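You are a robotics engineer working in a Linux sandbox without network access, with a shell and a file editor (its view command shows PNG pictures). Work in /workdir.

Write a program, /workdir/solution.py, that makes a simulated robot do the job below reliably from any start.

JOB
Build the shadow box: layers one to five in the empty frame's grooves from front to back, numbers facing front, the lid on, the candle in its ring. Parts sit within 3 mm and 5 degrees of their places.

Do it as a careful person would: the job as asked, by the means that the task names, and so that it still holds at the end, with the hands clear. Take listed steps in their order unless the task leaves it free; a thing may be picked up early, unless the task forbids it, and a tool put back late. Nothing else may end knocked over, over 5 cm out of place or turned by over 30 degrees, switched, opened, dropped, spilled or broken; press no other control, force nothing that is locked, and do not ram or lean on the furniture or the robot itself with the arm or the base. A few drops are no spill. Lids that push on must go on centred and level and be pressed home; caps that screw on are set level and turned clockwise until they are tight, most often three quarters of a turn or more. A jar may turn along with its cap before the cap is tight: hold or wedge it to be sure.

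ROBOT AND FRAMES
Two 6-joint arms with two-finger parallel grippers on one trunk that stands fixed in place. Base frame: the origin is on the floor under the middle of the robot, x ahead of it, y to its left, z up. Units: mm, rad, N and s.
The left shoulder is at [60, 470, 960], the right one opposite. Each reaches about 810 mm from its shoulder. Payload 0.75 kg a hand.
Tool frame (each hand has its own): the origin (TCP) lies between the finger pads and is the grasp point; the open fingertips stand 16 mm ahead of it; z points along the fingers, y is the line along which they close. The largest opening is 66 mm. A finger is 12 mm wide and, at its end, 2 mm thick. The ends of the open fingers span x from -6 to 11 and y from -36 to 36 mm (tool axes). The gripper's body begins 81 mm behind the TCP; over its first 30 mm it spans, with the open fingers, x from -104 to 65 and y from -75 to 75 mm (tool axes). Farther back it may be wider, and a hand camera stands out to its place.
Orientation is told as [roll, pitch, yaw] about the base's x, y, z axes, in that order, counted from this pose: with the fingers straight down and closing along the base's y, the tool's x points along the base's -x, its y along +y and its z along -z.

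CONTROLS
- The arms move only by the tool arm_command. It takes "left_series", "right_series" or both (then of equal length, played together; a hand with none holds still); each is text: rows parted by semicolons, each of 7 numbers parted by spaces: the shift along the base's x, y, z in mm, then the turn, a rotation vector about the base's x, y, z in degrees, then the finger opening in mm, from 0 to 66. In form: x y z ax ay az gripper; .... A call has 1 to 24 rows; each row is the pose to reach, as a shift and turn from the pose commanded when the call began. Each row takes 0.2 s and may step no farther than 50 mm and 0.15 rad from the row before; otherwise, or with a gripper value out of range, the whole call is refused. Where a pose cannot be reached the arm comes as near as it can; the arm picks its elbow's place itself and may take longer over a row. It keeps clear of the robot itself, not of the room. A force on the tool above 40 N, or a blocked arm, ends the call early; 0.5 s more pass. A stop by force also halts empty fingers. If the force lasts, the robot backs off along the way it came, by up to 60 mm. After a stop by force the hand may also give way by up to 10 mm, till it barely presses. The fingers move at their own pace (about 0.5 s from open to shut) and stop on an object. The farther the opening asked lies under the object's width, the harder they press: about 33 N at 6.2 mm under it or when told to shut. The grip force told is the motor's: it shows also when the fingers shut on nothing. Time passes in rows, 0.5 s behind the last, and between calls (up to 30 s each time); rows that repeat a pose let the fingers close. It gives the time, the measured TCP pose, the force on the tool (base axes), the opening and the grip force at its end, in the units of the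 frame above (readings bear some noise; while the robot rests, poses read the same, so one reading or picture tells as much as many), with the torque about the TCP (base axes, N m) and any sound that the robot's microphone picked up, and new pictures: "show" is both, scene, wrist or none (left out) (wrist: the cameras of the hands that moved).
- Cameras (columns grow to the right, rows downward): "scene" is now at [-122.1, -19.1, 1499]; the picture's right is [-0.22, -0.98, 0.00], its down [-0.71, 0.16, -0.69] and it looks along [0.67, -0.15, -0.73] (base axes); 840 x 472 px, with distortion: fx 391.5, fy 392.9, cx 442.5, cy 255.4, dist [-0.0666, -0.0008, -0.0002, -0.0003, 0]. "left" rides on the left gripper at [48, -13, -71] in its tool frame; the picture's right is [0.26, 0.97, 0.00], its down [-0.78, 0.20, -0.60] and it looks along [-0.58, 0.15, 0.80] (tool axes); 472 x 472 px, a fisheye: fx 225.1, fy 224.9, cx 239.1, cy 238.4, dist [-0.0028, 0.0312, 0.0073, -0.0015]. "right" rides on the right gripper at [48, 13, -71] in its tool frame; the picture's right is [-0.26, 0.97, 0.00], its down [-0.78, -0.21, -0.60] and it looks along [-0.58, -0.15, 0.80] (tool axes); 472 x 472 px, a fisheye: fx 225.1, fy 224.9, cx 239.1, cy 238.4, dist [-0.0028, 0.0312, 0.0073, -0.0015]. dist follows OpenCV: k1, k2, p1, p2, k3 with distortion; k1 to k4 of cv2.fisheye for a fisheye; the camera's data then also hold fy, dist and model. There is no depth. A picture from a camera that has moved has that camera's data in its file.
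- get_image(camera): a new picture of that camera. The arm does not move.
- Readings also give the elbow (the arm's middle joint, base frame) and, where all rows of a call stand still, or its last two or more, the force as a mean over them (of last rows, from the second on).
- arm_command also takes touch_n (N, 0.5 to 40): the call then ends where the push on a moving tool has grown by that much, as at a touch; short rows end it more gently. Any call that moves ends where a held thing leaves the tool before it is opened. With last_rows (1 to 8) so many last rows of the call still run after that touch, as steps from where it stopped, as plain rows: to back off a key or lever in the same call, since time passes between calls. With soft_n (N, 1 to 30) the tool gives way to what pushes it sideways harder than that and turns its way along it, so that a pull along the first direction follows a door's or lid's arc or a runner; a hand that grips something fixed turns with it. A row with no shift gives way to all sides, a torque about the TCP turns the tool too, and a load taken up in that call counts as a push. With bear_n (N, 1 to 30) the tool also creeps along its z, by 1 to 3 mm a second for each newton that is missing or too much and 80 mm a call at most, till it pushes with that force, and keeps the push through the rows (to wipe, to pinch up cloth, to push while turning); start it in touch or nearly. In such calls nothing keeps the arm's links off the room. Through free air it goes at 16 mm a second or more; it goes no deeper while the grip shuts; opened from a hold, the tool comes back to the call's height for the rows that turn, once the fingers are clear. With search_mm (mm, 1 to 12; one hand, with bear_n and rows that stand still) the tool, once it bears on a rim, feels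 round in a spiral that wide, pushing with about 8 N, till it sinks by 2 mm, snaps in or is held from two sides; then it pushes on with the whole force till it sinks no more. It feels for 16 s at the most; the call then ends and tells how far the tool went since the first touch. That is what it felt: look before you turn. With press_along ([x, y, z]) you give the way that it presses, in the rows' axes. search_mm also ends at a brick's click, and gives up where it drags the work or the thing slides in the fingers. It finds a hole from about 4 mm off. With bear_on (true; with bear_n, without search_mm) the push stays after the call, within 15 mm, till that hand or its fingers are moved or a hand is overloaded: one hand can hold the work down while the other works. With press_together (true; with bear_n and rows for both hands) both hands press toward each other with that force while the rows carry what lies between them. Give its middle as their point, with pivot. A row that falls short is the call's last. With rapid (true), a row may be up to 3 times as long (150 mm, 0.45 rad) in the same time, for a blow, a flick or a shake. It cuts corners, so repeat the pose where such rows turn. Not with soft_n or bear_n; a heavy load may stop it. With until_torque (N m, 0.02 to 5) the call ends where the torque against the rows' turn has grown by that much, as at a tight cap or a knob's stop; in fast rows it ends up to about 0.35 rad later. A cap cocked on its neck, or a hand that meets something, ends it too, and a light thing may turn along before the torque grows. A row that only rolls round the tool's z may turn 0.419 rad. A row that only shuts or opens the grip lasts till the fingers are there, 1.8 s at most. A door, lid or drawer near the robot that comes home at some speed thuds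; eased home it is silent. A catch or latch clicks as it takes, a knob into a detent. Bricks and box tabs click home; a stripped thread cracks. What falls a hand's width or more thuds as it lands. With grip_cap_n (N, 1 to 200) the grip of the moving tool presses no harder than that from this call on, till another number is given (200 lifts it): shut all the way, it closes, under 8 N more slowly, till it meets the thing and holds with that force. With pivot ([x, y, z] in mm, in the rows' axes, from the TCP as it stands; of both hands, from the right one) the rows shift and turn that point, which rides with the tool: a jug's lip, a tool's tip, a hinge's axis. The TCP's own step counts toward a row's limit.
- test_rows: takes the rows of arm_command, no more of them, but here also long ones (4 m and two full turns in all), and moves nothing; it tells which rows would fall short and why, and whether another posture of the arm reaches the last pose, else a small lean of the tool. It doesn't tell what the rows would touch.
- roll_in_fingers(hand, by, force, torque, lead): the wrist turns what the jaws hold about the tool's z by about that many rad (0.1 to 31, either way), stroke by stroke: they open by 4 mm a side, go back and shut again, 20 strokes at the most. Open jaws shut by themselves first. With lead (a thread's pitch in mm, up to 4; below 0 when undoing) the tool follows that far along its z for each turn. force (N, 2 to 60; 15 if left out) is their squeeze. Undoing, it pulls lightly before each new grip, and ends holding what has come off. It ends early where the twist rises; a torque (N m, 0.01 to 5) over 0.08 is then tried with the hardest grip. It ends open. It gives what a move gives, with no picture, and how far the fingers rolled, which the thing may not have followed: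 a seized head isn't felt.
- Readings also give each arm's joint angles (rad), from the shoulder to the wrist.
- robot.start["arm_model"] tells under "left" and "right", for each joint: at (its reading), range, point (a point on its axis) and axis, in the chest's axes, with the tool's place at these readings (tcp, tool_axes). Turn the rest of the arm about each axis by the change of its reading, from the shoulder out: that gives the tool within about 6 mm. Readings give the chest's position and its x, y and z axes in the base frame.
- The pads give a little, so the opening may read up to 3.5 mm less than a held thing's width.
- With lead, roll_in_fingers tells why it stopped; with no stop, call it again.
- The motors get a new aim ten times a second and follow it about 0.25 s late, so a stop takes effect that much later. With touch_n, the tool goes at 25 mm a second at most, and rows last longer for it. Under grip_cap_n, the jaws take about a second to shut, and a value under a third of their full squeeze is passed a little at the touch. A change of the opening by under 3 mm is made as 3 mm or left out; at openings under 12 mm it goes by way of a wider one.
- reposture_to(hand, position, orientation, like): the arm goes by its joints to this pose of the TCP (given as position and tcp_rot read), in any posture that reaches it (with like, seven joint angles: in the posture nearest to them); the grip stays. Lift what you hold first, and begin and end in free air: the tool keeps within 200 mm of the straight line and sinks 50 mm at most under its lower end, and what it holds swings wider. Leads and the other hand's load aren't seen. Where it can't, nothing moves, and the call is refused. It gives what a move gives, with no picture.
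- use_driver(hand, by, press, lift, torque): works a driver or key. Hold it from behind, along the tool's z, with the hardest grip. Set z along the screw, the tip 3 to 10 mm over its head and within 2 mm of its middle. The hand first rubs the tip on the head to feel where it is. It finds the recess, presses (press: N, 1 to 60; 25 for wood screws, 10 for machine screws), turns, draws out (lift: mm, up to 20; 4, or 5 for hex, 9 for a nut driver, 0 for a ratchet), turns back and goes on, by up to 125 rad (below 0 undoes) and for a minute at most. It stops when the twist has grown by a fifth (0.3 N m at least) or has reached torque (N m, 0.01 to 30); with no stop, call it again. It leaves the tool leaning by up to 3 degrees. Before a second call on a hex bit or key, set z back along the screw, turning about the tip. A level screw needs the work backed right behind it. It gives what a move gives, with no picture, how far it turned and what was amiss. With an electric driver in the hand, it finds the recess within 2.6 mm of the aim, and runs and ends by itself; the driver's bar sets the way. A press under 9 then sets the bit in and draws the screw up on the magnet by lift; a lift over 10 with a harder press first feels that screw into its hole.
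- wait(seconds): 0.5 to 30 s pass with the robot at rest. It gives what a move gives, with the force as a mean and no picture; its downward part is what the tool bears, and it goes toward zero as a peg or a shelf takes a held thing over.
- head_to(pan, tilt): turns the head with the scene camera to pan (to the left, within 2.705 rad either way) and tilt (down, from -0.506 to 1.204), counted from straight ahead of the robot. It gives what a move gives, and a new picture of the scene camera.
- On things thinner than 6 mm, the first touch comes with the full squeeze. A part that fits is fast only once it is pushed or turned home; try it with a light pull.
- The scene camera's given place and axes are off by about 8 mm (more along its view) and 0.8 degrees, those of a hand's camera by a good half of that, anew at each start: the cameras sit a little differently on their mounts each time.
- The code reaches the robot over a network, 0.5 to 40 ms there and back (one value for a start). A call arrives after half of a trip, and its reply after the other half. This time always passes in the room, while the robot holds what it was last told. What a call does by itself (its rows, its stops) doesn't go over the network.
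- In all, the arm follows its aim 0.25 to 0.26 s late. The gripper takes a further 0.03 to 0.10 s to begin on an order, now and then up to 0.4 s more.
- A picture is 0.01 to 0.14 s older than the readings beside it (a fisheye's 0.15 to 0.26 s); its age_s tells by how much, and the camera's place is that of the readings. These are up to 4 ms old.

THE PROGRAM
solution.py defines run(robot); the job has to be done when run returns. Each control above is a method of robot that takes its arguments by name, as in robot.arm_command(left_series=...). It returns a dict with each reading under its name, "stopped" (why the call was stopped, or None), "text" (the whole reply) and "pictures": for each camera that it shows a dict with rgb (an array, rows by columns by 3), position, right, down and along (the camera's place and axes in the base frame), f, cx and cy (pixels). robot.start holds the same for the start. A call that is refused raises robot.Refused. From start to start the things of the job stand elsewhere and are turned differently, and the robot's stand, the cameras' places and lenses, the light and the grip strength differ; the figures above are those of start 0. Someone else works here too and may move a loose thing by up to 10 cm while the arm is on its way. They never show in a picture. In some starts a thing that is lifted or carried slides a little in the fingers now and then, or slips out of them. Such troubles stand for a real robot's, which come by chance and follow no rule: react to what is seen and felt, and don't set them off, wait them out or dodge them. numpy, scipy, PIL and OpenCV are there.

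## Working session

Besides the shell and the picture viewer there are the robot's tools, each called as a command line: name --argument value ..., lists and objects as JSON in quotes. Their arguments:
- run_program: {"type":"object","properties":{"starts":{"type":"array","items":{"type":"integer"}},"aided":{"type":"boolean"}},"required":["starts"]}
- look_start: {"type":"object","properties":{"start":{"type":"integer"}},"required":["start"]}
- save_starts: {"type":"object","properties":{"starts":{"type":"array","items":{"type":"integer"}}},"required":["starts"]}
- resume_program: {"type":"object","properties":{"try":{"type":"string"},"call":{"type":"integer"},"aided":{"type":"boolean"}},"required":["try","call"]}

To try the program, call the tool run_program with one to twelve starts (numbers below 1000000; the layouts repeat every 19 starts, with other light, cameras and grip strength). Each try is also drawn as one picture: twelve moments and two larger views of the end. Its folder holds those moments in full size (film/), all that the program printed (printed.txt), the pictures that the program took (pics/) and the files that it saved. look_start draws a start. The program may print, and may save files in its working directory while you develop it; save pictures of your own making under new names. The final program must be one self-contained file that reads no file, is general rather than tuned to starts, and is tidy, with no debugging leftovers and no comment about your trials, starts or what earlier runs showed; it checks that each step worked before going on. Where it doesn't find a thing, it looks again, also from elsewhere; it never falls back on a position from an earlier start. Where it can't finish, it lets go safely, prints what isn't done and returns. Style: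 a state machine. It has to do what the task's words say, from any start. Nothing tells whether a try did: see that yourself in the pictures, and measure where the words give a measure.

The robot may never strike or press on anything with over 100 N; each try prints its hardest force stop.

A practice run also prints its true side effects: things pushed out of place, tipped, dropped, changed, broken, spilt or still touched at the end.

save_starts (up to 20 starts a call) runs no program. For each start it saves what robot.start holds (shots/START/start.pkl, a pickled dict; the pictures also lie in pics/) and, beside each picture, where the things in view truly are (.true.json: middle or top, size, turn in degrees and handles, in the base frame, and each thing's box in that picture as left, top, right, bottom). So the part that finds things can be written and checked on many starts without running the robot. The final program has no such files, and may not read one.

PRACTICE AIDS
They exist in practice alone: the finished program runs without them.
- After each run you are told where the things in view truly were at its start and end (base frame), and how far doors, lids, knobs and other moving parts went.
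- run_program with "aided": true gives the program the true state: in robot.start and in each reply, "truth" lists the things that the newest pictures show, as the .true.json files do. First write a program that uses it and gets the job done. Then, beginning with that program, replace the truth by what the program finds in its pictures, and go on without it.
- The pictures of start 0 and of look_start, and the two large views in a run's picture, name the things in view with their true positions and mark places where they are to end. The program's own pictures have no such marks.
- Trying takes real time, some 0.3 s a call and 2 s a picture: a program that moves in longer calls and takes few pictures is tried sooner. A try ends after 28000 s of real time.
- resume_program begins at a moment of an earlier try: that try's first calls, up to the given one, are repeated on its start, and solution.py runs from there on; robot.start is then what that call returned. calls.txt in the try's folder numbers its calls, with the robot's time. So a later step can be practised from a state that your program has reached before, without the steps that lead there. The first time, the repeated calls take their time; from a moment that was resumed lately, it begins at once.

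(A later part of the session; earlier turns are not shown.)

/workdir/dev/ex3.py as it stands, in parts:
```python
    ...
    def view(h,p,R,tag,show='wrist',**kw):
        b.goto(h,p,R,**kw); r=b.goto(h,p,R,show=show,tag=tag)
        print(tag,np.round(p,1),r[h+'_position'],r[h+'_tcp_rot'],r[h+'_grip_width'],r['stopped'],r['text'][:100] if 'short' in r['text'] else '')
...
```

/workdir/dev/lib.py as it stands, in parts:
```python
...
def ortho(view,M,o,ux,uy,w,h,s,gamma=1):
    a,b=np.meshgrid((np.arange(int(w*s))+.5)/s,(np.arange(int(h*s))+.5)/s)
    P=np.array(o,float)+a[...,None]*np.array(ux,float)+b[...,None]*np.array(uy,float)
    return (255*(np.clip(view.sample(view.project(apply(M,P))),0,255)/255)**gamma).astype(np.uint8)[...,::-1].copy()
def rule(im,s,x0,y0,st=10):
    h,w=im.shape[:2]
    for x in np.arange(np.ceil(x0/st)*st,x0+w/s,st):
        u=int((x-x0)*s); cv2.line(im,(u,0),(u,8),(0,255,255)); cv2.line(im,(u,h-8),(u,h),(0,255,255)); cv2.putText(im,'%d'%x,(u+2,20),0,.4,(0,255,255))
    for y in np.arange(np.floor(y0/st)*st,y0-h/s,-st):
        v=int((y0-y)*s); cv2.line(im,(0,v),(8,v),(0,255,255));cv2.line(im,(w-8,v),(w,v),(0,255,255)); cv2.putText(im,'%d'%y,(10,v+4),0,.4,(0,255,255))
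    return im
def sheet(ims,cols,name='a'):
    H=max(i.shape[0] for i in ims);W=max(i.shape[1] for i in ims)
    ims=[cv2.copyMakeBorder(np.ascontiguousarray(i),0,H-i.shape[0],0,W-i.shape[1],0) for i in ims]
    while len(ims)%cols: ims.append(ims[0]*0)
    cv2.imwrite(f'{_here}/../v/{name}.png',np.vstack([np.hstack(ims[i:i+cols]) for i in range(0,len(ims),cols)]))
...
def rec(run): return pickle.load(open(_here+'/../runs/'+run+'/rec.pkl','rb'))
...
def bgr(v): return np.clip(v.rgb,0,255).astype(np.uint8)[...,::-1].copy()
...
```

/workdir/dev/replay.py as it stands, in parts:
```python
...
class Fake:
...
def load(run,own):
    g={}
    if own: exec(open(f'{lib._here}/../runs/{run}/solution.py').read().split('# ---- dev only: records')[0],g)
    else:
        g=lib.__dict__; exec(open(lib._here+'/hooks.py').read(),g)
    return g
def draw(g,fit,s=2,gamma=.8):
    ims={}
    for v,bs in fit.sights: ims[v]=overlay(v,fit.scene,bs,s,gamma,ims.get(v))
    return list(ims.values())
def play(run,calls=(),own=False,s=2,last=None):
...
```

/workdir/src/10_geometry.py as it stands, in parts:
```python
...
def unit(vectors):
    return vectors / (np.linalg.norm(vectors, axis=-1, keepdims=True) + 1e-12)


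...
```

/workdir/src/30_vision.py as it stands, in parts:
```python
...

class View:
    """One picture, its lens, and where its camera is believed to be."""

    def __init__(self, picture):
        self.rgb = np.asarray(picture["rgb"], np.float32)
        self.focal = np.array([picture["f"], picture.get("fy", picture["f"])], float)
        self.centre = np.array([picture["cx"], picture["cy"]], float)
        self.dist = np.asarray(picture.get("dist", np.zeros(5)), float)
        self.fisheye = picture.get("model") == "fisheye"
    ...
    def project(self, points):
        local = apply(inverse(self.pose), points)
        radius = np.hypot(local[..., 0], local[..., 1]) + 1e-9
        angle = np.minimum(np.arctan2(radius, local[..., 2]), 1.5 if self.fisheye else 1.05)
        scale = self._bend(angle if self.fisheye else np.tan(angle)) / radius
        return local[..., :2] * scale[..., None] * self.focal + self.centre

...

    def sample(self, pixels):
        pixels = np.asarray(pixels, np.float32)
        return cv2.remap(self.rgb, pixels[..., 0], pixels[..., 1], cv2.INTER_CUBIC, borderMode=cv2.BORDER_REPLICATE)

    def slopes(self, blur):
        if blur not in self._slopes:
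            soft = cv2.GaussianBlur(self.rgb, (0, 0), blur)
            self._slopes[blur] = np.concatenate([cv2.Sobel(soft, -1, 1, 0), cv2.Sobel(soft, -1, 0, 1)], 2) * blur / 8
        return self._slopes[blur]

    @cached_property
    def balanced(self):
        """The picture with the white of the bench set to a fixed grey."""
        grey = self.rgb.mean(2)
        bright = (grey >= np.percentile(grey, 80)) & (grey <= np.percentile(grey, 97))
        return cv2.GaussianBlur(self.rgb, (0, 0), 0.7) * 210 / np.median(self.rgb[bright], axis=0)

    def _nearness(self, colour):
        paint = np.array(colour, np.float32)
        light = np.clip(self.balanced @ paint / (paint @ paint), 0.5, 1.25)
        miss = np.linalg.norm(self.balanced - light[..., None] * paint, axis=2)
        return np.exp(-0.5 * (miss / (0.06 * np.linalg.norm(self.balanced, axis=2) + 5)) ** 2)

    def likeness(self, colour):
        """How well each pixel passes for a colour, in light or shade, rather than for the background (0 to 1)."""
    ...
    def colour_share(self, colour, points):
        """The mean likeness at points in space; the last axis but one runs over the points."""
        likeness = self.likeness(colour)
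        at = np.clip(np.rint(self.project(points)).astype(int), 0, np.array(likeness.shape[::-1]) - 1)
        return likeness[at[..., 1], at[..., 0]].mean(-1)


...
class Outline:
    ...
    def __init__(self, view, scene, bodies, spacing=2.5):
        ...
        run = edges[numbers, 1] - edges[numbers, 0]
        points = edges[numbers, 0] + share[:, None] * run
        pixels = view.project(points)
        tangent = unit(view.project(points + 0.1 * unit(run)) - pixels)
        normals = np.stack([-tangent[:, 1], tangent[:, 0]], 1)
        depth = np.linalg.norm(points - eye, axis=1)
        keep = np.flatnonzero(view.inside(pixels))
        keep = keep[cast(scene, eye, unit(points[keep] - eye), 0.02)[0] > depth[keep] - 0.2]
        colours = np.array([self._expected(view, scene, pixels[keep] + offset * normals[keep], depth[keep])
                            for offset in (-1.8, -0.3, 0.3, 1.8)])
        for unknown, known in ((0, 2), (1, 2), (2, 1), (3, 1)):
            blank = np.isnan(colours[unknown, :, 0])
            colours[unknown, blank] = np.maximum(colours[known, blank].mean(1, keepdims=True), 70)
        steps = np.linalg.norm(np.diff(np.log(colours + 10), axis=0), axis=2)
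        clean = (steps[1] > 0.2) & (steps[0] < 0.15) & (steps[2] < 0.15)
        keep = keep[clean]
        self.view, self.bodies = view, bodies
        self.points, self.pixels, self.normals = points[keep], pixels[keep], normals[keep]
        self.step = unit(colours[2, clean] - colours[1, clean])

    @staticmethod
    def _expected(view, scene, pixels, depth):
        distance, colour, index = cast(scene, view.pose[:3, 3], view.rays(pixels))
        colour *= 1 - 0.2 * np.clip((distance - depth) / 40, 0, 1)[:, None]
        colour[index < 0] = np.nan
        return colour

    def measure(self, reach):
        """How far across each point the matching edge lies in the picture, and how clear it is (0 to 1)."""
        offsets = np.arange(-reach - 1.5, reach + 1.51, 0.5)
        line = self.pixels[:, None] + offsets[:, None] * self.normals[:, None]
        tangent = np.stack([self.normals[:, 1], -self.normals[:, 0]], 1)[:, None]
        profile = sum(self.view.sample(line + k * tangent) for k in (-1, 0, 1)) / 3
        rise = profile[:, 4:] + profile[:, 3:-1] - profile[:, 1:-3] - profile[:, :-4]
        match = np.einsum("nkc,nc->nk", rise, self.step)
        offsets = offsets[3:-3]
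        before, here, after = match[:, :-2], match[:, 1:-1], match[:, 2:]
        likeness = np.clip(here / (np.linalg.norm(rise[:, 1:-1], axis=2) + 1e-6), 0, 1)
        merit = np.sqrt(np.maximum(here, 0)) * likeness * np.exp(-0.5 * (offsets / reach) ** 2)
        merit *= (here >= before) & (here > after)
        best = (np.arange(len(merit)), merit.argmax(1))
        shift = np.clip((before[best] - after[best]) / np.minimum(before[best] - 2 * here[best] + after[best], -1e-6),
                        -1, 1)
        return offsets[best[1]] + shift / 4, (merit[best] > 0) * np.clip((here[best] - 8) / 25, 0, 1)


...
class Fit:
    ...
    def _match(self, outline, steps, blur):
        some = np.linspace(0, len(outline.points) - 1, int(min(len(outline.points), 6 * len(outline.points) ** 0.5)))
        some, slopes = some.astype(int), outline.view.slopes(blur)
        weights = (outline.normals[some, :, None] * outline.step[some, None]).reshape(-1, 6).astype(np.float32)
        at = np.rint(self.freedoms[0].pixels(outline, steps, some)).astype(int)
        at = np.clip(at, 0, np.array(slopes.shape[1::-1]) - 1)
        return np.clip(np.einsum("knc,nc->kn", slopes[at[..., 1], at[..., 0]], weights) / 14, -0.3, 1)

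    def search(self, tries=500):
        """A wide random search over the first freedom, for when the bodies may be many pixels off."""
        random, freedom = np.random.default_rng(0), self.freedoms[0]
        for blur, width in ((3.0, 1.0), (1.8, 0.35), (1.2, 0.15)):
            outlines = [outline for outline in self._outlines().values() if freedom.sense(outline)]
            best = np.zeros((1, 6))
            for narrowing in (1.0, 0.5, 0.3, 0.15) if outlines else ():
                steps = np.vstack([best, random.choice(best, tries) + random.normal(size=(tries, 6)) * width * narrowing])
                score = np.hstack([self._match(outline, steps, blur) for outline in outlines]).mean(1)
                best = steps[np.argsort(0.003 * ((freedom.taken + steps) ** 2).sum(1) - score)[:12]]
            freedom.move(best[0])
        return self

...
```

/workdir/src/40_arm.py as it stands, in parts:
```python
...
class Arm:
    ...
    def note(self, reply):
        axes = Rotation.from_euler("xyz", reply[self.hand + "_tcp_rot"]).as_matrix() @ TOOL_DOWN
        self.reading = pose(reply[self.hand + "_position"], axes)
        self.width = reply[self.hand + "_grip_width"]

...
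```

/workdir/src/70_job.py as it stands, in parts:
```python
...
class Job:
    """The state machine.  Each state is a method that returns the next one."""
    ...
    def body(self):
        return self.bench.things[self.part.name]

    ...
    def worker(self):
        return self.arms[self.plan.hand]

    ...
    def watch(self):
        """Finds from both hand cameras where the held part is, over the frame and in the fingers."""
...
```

resume_program --try "010_start9" --call 30

```text
start 9: the program ran to its end; ended at 233 s after 97 calls; force stops 0; side effects: sb layer1 is still touched; picture: runs/011_start9/film.png
truly, at the start (base frame, mm): empty shadow frame middle [292.0, 136.0, 802.0], turned -90.0 degrees; green scene layer middle [301.0, 322.0, 813.0], turned -90.0 degrees; red scene layer middle [361.0, 322.0, 813.0], turned -90.0 degrees; teal scene layer middle [241.0, 321.0, 813.0], turned -90.0 degrees; purple scene layer middle [331.0, 322.0, 813.0], turned -90.0 degrees; blue scene layer middle [265.0, 321.0, 813.0], turned -90.0 degrees; shadow frame lid middle [261.0, -41.0, 775.0], turned -90.0 degrees; battery candle middle [361.0, -23.0, 793.0], turned -180.0 degrees; teal project mat middle [300.0, 97.0, 744.0], turned -90.0 degrees; slotted layer holder middle [298.0, 322.0, 760.0], turned -90.0 degrees; glued sample scene middle [343.0, -215.0, 825.0], turned -90.0 degrees; card scrap middle [480.0, 300.0, 741.0], turned -170.0 degrees; card blank middle [510.0, 460.0, 741.0], turned -91.0 degrees; card blank middle [520.0, 100.0, 741.0], turned -86.0 degrees; rubber stamp middle [490.0, -140.0, 753.0], turned -84.0 degrees; rubber stamp middle [550.0, -70.0, 753.0], turned -90.0 degrees
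truly, at the end (base frame, mm): empty shadow frame middle [292.0, 136.0, 802.0], turned -90.0 degrees; green scene layer middle [248.0, 136.0, 933.0], turned -89.0 degrees; red scene layer middle [357.0, 323.0, 813.0], turned -89.0 degrees; teal scene layer middle [238.0, 321.0, 813.0], turned -89.0 degrees; purple scene layer middle [328.0, 323.0, 813.0], turned -89.0 degrees; blue scene layer middle [262.0, 322.0, 813.0], turned -89.0 degrees; shadow frame lid middle [261.0, -41.0, 775.0], turned -90.0 degrees; battery candle middle [361.0, -23.0, 793.0], turned -180.0 degrees; teal project mat middle [300.0, 97.0, 744.0], turned -90.0 degrees; slotted layer holder middle [295.0, 322.0, 760.0], turned -89.0 degrees; glued sample scene middle [343.0, -215.0, 825.0], turned -90.0 degrees; card scrap middle [480.0, 300.0, 741.0], turned -170.0 degrees; card blank middle [520.0, 100.0, 741.0], turned -86.0 degrees; ink cube middle [590.0, 320.0, 755.0], turned -100.0 degrees; rubber stamp middle [490.0, -140.0, 753.0], turned -84.0 degrees
.26, 0.15] dq [ 0.6 -0.  -0.6 -3.4  5.  -0.6]
A cmd [-0.9 -0.7] seen-cmd [-1.48, -6.67, 1.82] read-cmd [-0.84, -0.56, 1.22] dq [-0.9  0.8 -5.7  0.8 10.2 -2. ]
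B cmd [-0.7 -0. ] seen-cmd [-1.37, -7.2, 1.93] read-cmd [-0.5, -0.52, 1.8] dq [ 3.1 -3.5 -1.7 -4.6  5.5  0.2]
B cmd [1.4 0.7] seen-cmd [-2.05, -7.33, 1.52] read-cmd [-1.28, -0.51, 0.67] dq [ 1.6 -3.1  1.4 -1.2  3.6 -0.1]
B cmd [-0.7 -1. ] seen-cmd [-1.62, -6.6, -1.12] read-cmd [-0.88, -2.24, -1.42] dq [-0.5  2.   2.1 -3.9  2.9  3.3]
B cmd [ 0.  -1.2] seen-cmd [-1.36, -6.36, 2.04] read-cmd [-0.66, -1.12, 1.37] dq [-0.7 -3.  -1.2 -1.3  6.1 -1.4]
B cmd [0.8 0.3] seen-cmd [-1.05, -7.52, 1.93] read-cmd [-0.12, -0.82, 1.31] dq [-0.4 -1.8 -2.3 -1.8  5.1 -0.9]
B cmd [-1.4  0.1] seen-cmd [-1.62, -7.48, 0.75] read-cmd [-0.84, -1.22, 0.26] dq [-2.1 -0.4 -0.8  0.3  5.7 -4.2]
B cmd [-1.3  0.4] seen-cmd [-1.03, -7.26, 1.91] read-cmd [-0.37, -0.91, 1.33] dq [ 2.  -1.1 -3.1 -4.4  6.8  2. ]
D cmd [ 0.3 -0.7] seen-cmd [-1.4, -6.76, 1.63] read-cmd [-0.68, -1.67, 0.72] dq [ 0.6 -2.7  0.9 -4.4  4.4  0.6]
D cmd [0. 0.] seen-cmd [-0.64, -7.52, 2.07] read-cmd [0.09, -2.33, 1.31] dq [-0.4 -3.3 -0.1 -6.4  4.9  0. ]
D cmd [-1.1  1. ] seen-cmd [0.35, -8.34, 2.03] read-cmd [1.18, -2.85, 1.61] dq [-3.4 -1.6 -3.3 -6.4  6.4 -2.9]
D cmd [ 0.9 -0.9] seen-cmd [-0.56, -6.59, 2.08] read-cmd [0.35, -1.55, 1.21] dq [ 1.2 -1.1 -2.5 -6.3  5.   3.6]
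D cmd [-0.9 -1.3] seen-cmd [-0.2, -6.52, 1.81] read-cmd [0.63, -2.01, 1.2] dq [-0.4 -1.1 -2.4 -6.3  5.   2.1]
D cmd [1.1 1.1] seen-cmd [-0.47, -8.57, 1.91] read-cmd [0.53, -2.71, 1.01] dq [-1.9 -2.4 -0.2 -6.3  4.   0.6]
D cmd [-0.7 -1.5] seen-cmd [-0.62, -6.01, 2.03] read-cmd [0.48, -1.39, 1.4] dq [ 1.3 -0.6 -3.7 -6.3  5.8  3.8]
C cmd [0.7 1. ] seen-cmd [-1.35, -8.26, 1.65] read-cmd [-0.58, -1.37, 1.01] dq [-0.6 -3.4  0.7 -1.7  3.7  3.8]
C cmd [-0.9  0.4] seen-cmd [-1.48, -7.66, 0.8] read-cmd [-0.78, -1.36, 0.42] dq [ 0.4  0.5 -2.2 -2.7  6.9  4.1]
C cmd [ 1.4 -1. ] seen-cmd [-0.57, -6.41, 2.01] read-cmd [0.19, -1.4, 1.32] dq [-0.5 -0.6 -3.7 -3.5  6.4  3.3]
C cmd [ 1.2 -0.2] seen-cmd [-1.37, -7.24, 0.41] read-cmd [-0.32, -2.31, -0.06] dq [-2.8 -0.9  1.1 -2.4  3.6  0.7]
C cmd [-1.4  0.5] seen-cmd [-1.25, -7.79, 0.94] read-cmd [-0.59, -1.21, 0.78] dq [-0.9  0.9 -4.2 -1.4  8.7 -1.6]
C cmd [1.  1.2] seen-cmd [-0.26, -8.48, 1.73] read-cmd [0.63, -1.74, 1.21] dq [-3.7 -1.3 -2.6 -1.9  5.  -4.2]
C cmd [-0.8  0.8] seen-cmd [-0.61, -7.97, 1.3] read-cmd [0.25, -2.08, 0.66] dq [-1.8  1.4 -4.  -4.2  7.5  0.2]
```

```bash
cd /workdir; head -12 runs/011_start9/printed.txt; cd dev; cat > t20.py <<'EOF'
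from replay import *
L=rec('011_start9')
for k,(n,kw,r) in enumerate(L):
    if k>28 and n=='get_image' and k<50: print(k,kw,[ (t['centre'],t.get('tilt')) for t in r.get('truth',[]) if 'green' in t['name']], r['pictures'][kw['camera']].get('age_s'))
ims=[cv2.resize(bgr(View(L[k][2]['pictures'][L[k][1]['camera']]))[30:330,100:400],None,fx=2,fy=2) for k in (35,36,38,39,96,97)]
sheet([ims[i] for i in (0,2,4,1,3,5)],3)
EOF
python t20.py
```

```text
   [33] watch q [67 82 83 59] n [454 272 429  71] feet [  3.4   3.8 126.1] rot [ 0.6 -0.7 -0.3] hold [-2.5 -0.1 -2.7] [-0.3  0.7  0.2]
   [36] watch q [69 72 80 54] n [442 264 371  70] feet [  0.6   0.1 118.1] rot [ 0.1  0.2 -0.2] hold [-2.8 -0.2 -2.8] [-0.4  0.9  0.3]
A cmd [0.  1.4] seen-cmd [-1.11, -8.59, 1.64] read-cmd [-0.93, -1.3, 1.55] dq [ 0.2 -2.4 -2.5 -2.5  8.8 -1.2]
A cmd [ 1.3 -0.6] seen-cmd [-1.74, -6.35, 1.49] read-cmd [-1.75, -0.62, 0.85] dq [ 3.1 -2.8  0.4 -2.4  6.2  2.7]
A cmd [ 1.  -0.3] seen-cmd [-0.66, -7.09, 1.77] read-cmd [-0.11, -0.88, 1.35] dq [ 0.3  1.  -6.  -2.4  8.7  3.9]
A cmd [-1.4  0.8] seen-cmd [-2.66, -7.99, 0.06] read-cmd [-1.9, -1.5, -0.36] dq [-0.2 -1.4  2.5 -0.9  5.3 -2. ]
A cmd [-0.5  0.9] seen-cmd [-1.81, -8.15, 1.06] read-cmd [-1.29, 0.18, 0.62] dq [ 1.4 -2.1  0.2  1.1  3.6  0.2]
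A cmd [-0.1 -1.1] seen-cmd [-1.45, -6.4, 0.44] read-cmd [-0.67, -1.26, 0.15] dq [ 0.6 -0.  -0.6 -3.4  5.  -0.6]
A cmd [-0.9 -0.7] seen-cmd [-1.48, -6.67, 1.82] read-cmd [-0.84, -0.56, 1.22] dq [-0.9  0.8 -5.7  0.8 10.2 -2. ]
B cmd [-0.7 -0. ] seen-cmd [-1.37, -7.2, 1.93] read-cmd [-0.5, -0.52, 1.8] dq [ 3.1 -3.5 -1.7 -4.6  5.5  0.2]
B cmd [1.4 0.7] seen-cmd [-2.05, -7.33, 1.52] read-cmd [-1.28, -0.51, 0.67] dq [ 1.6 -3.1  1.4 -1.2  3.6 -0.1]
B cmd [-0.7 -1. ] seen-cmd [-1.62, -6.6, -1.12] read-cmd [-0.88, -2.24, -1.42] dq [-0.5  2.   2.1 -3.9  2.9  3.3]
29 {'camera': 'left'} [([252.0, 137.0, 961.0], 1)] 0.228
30 {'camera': 'right'} [([252.0, 137.0, 961.0], 1)] 0.234
32 {'camera': 'left'} [] 0.244
33 {'camera': 'right'} [] 0.208
35 {'camera': 'left'} [] 0.232
36 {'camera': 'right'} [] 0.229
38 {'camera': 'left'} [] 0.228
39 {'camera': 'right'} [] 0.235
41 {'camera': 'left'} [] 0.225
42 {'camera': 'right'} [] 0.231
44 {'camera': 'left'} [] 0.215
45 {'camera': 'right'} [] 0.221
47 {'camera': 'left'} [] 0.214
48 {'camera': 'right'} [] 0.211Traceback (most recent call last):
  File "/workdir/dev/t20.py", line 5, in <module>
    ims=[cv2.resize(bgr(View(L[k][2]['pictures'][L[k][1]['camera']]))[30:330,100:400],None,fx=2,fy=2) for k in (35,36,38,39,96,97)]
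                                                 ~~~~~~~^^^^^^^^^^
KeyError: 'camera'
```

View /workdir/v/a.png

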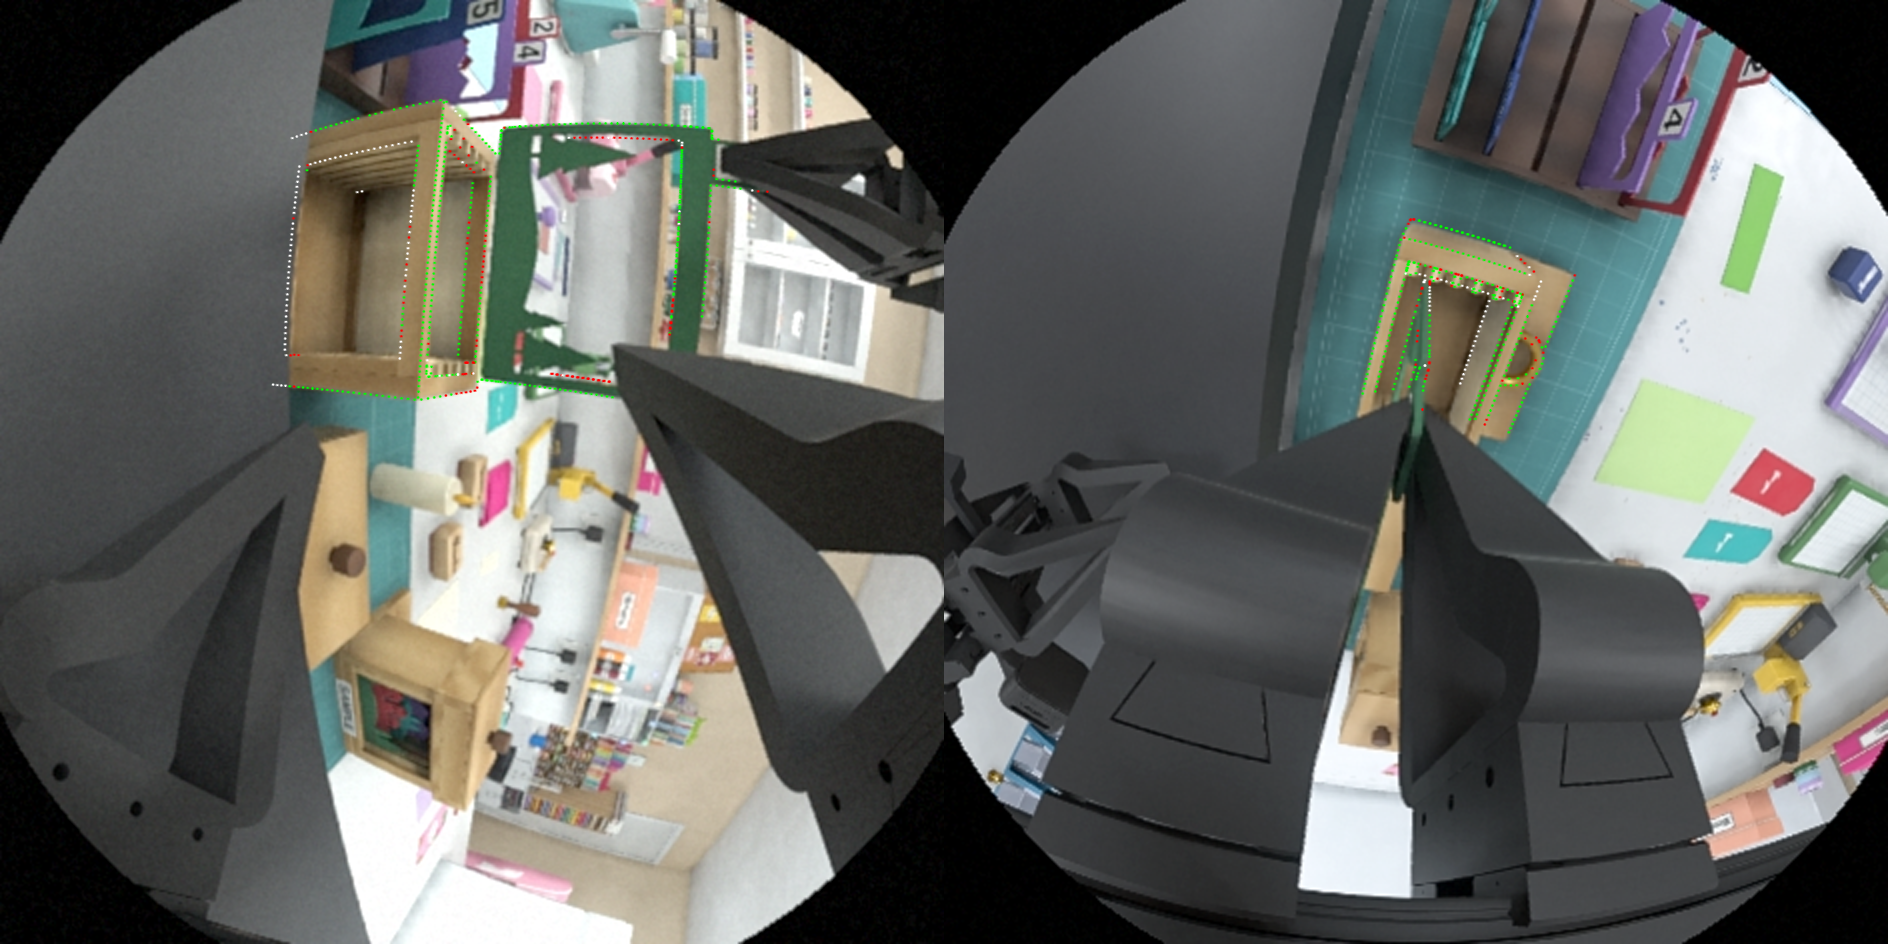

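```bash
cd /workdir/dev; cat > t20.py <<'EOF'
from replay import *
import lib
g=load('011_start9',False); r=Fake('011_start9'); j=Job(r)
sn=[x for x in pickle.load(open('../runs/010_start9/snaps.pkl','rb')) if x['call']==30][0]; g['_restore'](j,sn)
L=r._all; ims=[]
for k in range(31,49):
    if L[k][0]=='arm_command': j.worker.note(L[k][2])
    elif L[k][1]['camera']=='left':
        r.k=k-1; r._log=L[:k]; j.watch()
        if k in (38,): ims+=[i[100:1100,500:1300] for i in draw(g,g['_last']['fit'],3)]
sheet(ims,2)
EOF
python t20.py
```

```text
   [33] watch q [67 82 83 59] n [454 272 429  71] feet [  3.4   3.8 126.1] rot [ 0.6 -0.7 -0.3] hold [-2.5 -0.1 -2.7] [-0.3  0.7  0.2]
   [36] watch q [69 72 80 54] n [442 264 371  70] feet [  0.6   0.1 118.1] rot [ 0.1  0.2 -0.2] hold [-2.8 -0.2 -2.8] [-0.4  0.9  0.3]
   [39] watch q [64 66 80 52] n [421 263 369  79] feet [ -1.1  -7.2 121.6] rot [-4.3  0.2 -0.2] hold [-1.9  0.7 -4.6] [3.8 0.8 0.4]
   [42] watch q [72 74 82 58] n [429 260 371  81] feet [ -0.4  -6.9 121.5] rot [-3.8 -0.1  0.3] hold [-1.5  0.7 -5.3] [ 3.3  0.5 -0.2]
   [45] watch q [70 67 81 55] n [415 244 362  79] feet [  0.3  -7.4 121.8] rot [-3.8 -0.  -0.2] hold [-1.4  0.6 -4.9] [3.4 0.6 0.1]
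   [48] watch q [69 59 81 53] n [376 251 354  81] feet [ -4.1  -7.2 120.1] rot [-4.1  0.1 -0.1] hold [-1.1  0.7 -4.7] [3.7 0.6 0.3]
```

View /workdir/v/a.png

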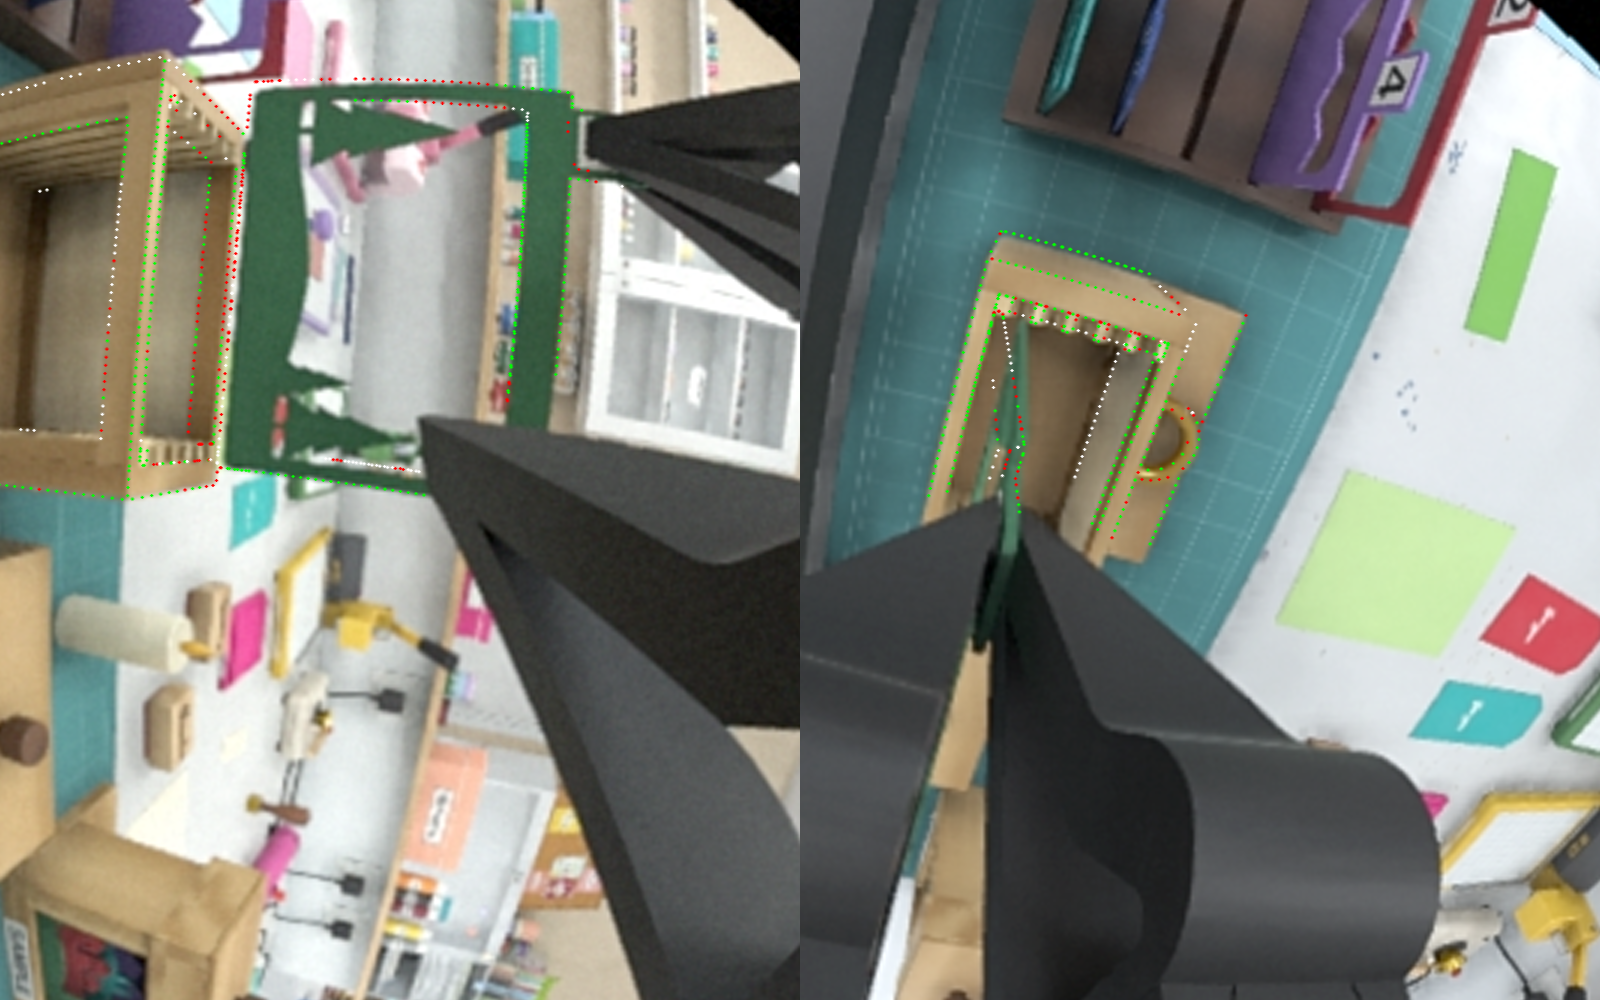

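```bash
cd /workdir; python - <<'EOF'
s=open('src/30_vision.py').read()
s=s.replace('''    def sample(self, pixels):
        pixels = np.asarray(pixels, np.float32)
        return cv2.remap(self.rgb, pixels[..., 0], pixels[..., 1], cv2.INTER_CUBIC, borderMode=cv2.BORDER_REPLICATE)
''','''    def sample(self, pixels):
        pixels = np.asarray(pixels, np.float32)
        return cv2.remap(self.rgb, pixels[..., 0], pixels[..., 1], cv2.INTER_CUBIC, borderMode=cv2.BORDER_REPLICATE)

    def nearest(self, image, pixels):
        at = np.clip(np.rint(pixels).astype(int), 0, np.array(self.rgb.shape[1::-1]) - 1)
        return image[at[..., 1], at[..., 0]]
''')
s=s.replace('''        likeness = self.likeness(colour)
        at = np.clip(np.rint(self.project(points)).astype(int), 0, np.array(likeness.shape[::-1]) - 1)
        return likeness[at[..., 1], at[..., 0]].mean(-1)
''','''        return self.nearest(self.likeness(colour), self.project(points)).mean(-1)
''')
s=s.replace('''    def _nearness(''','''    @cached_property
    def hues(self):
        return hue_of(self.balanced)

    def _nearness(''')
s=s.replace('''class View:''','''def hue_of(colours):
    return unit(colours + 12).astype(np.float32)


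class View:''')
s=s.replace('''        colours = np.array([self._expected(view, scene, pixels[keep] + offset * normals[keep], depth[keep])
                            for offset in (-1.8, -0.3, 0.3, 1.8)])
''','''        colours, distances = map(np.array, zip(*[
            self._expected(view, scene, pixels[keep] + offset * normals[keep], depth[keep])
            for offset in (-1.8, -0.3, 0.3, 1.8)]))
        ahead = np.abs(distances[2] - depth[keep]) < np.abs(distances[1] - depth[keep])
''')
s=s.replace('''        self.step = unit(colours[2, clean] - colours[1, clean])
''','''        self.step = unit(colours[2, clean] - colours[1, clean])
        self.inward = np.where(ahead[clean, None], 2.0, -2.0) * self.normals
        self.hues = hue_of(np.where(ahead[:, None], colours[2], colours[1])[clean])
''')
s=s.replace('''        colour[index < 0] = np.nan
        return colour
''','''        colour[index < 0] = np.nan
        return colour, distance

    def belongs(self, pixels, some=slice(None)):
        """Whether the colour just inside each of the pixels is the body's own (0 to 1)."""
        seen = self.view.nearest(self.view.hues, pixels + self.inward[some])
        return np.minimum(1, 1.4 * np.exp((np.einsum("knc,nc->kn", seen, self.hues[some]) - 1) / 0.12 ** 2))
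''')
s=s.replace('''        merit = np.sqrt(np.maximum(here, 0)) * likeness * np.exp(-0.5 * (offsets / reach) ** 2)
''','''        own = self.belongs(line[:, 3:-3].transpose(1, 0, 2)).T
        merit = np.sqrt(np.maximum(here, 0)) * likeness * own * np.exp(-0.5 * (offsets / reach) ** 2)
''')
s=s.replace("(merit[best] > 0) * np.clip((here[best] - 8) / 25, 0, 1)","(merit[best] > 0) * own[best] * np.clip((here[best] - 8) / 25, 0, 1)")
a=s.index("        some, slopes = some.astype(int)"); b=s.index("    def search")
s=s[:a]+'''        some, view = some.astype(int), outline.view
        weights = (outline.normals[some, :, None] * outline.step[some, None]).reshape(-1, 6).astype(np.float32)
        pixels = self.freedoms[0].pixels(outline, steps, some)
        match = np.einsum("knc,nc->kn", view.nearest(view.slopes(blur), pixels), weights)
        return np.clip(match / 14, -0.3, 1) * (0.3 + 0.7 * outline.belongs(pixels, some))

'''+s[b:]
open('src/30_vision.py','w').write(s)
EOF
cd dev; cat > t21.py <<'EOF'
from replay import *
j,out,fits=play('010_start9',[30]); f=fits[30]; v=f.sights[0][0]; P=j.body.pose
im=rule(ortho(v,P,(-66,0,120),(1,0,0),(0,0,-1),132,126,6),6,-66,120,5)
F=j.bench.things['frame'].pose
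im2=rule(ortho(v,F,(-76,0,126),(1,0,0),(0,0,-1),152,126,6),6,-76,126,10)
sheet([im,im2],2)
EOF
python t21.py | tail -3
```

```text
Traceback (most recent call last):
  File "/workdir/dev/t21.py", line 2, in <module>
    j,out,fits=play('010_start9',[30]); f=fits[30]; v=f.sights[0][0]; P=j.body.pose
               ~~~~^^^^^^^^^^^^^^^^^^^
  File "/workdir/dev/replay.py", line 38, in play
    try: job.run()
         ~~~~~~~^^
  File "/workdir/dev/../src/70_job.py", line 22, in run
    state = state()
  File "<string>", line 10, in g
  File "<string>", line 33, in <lambda>
  File "<string>", line 25, in _snap
  File "<string>", line 22, in <lambda>
TypeError: Fake.__getattr__.<locals>.call() takes 0 positional arguments but 1 was given
```

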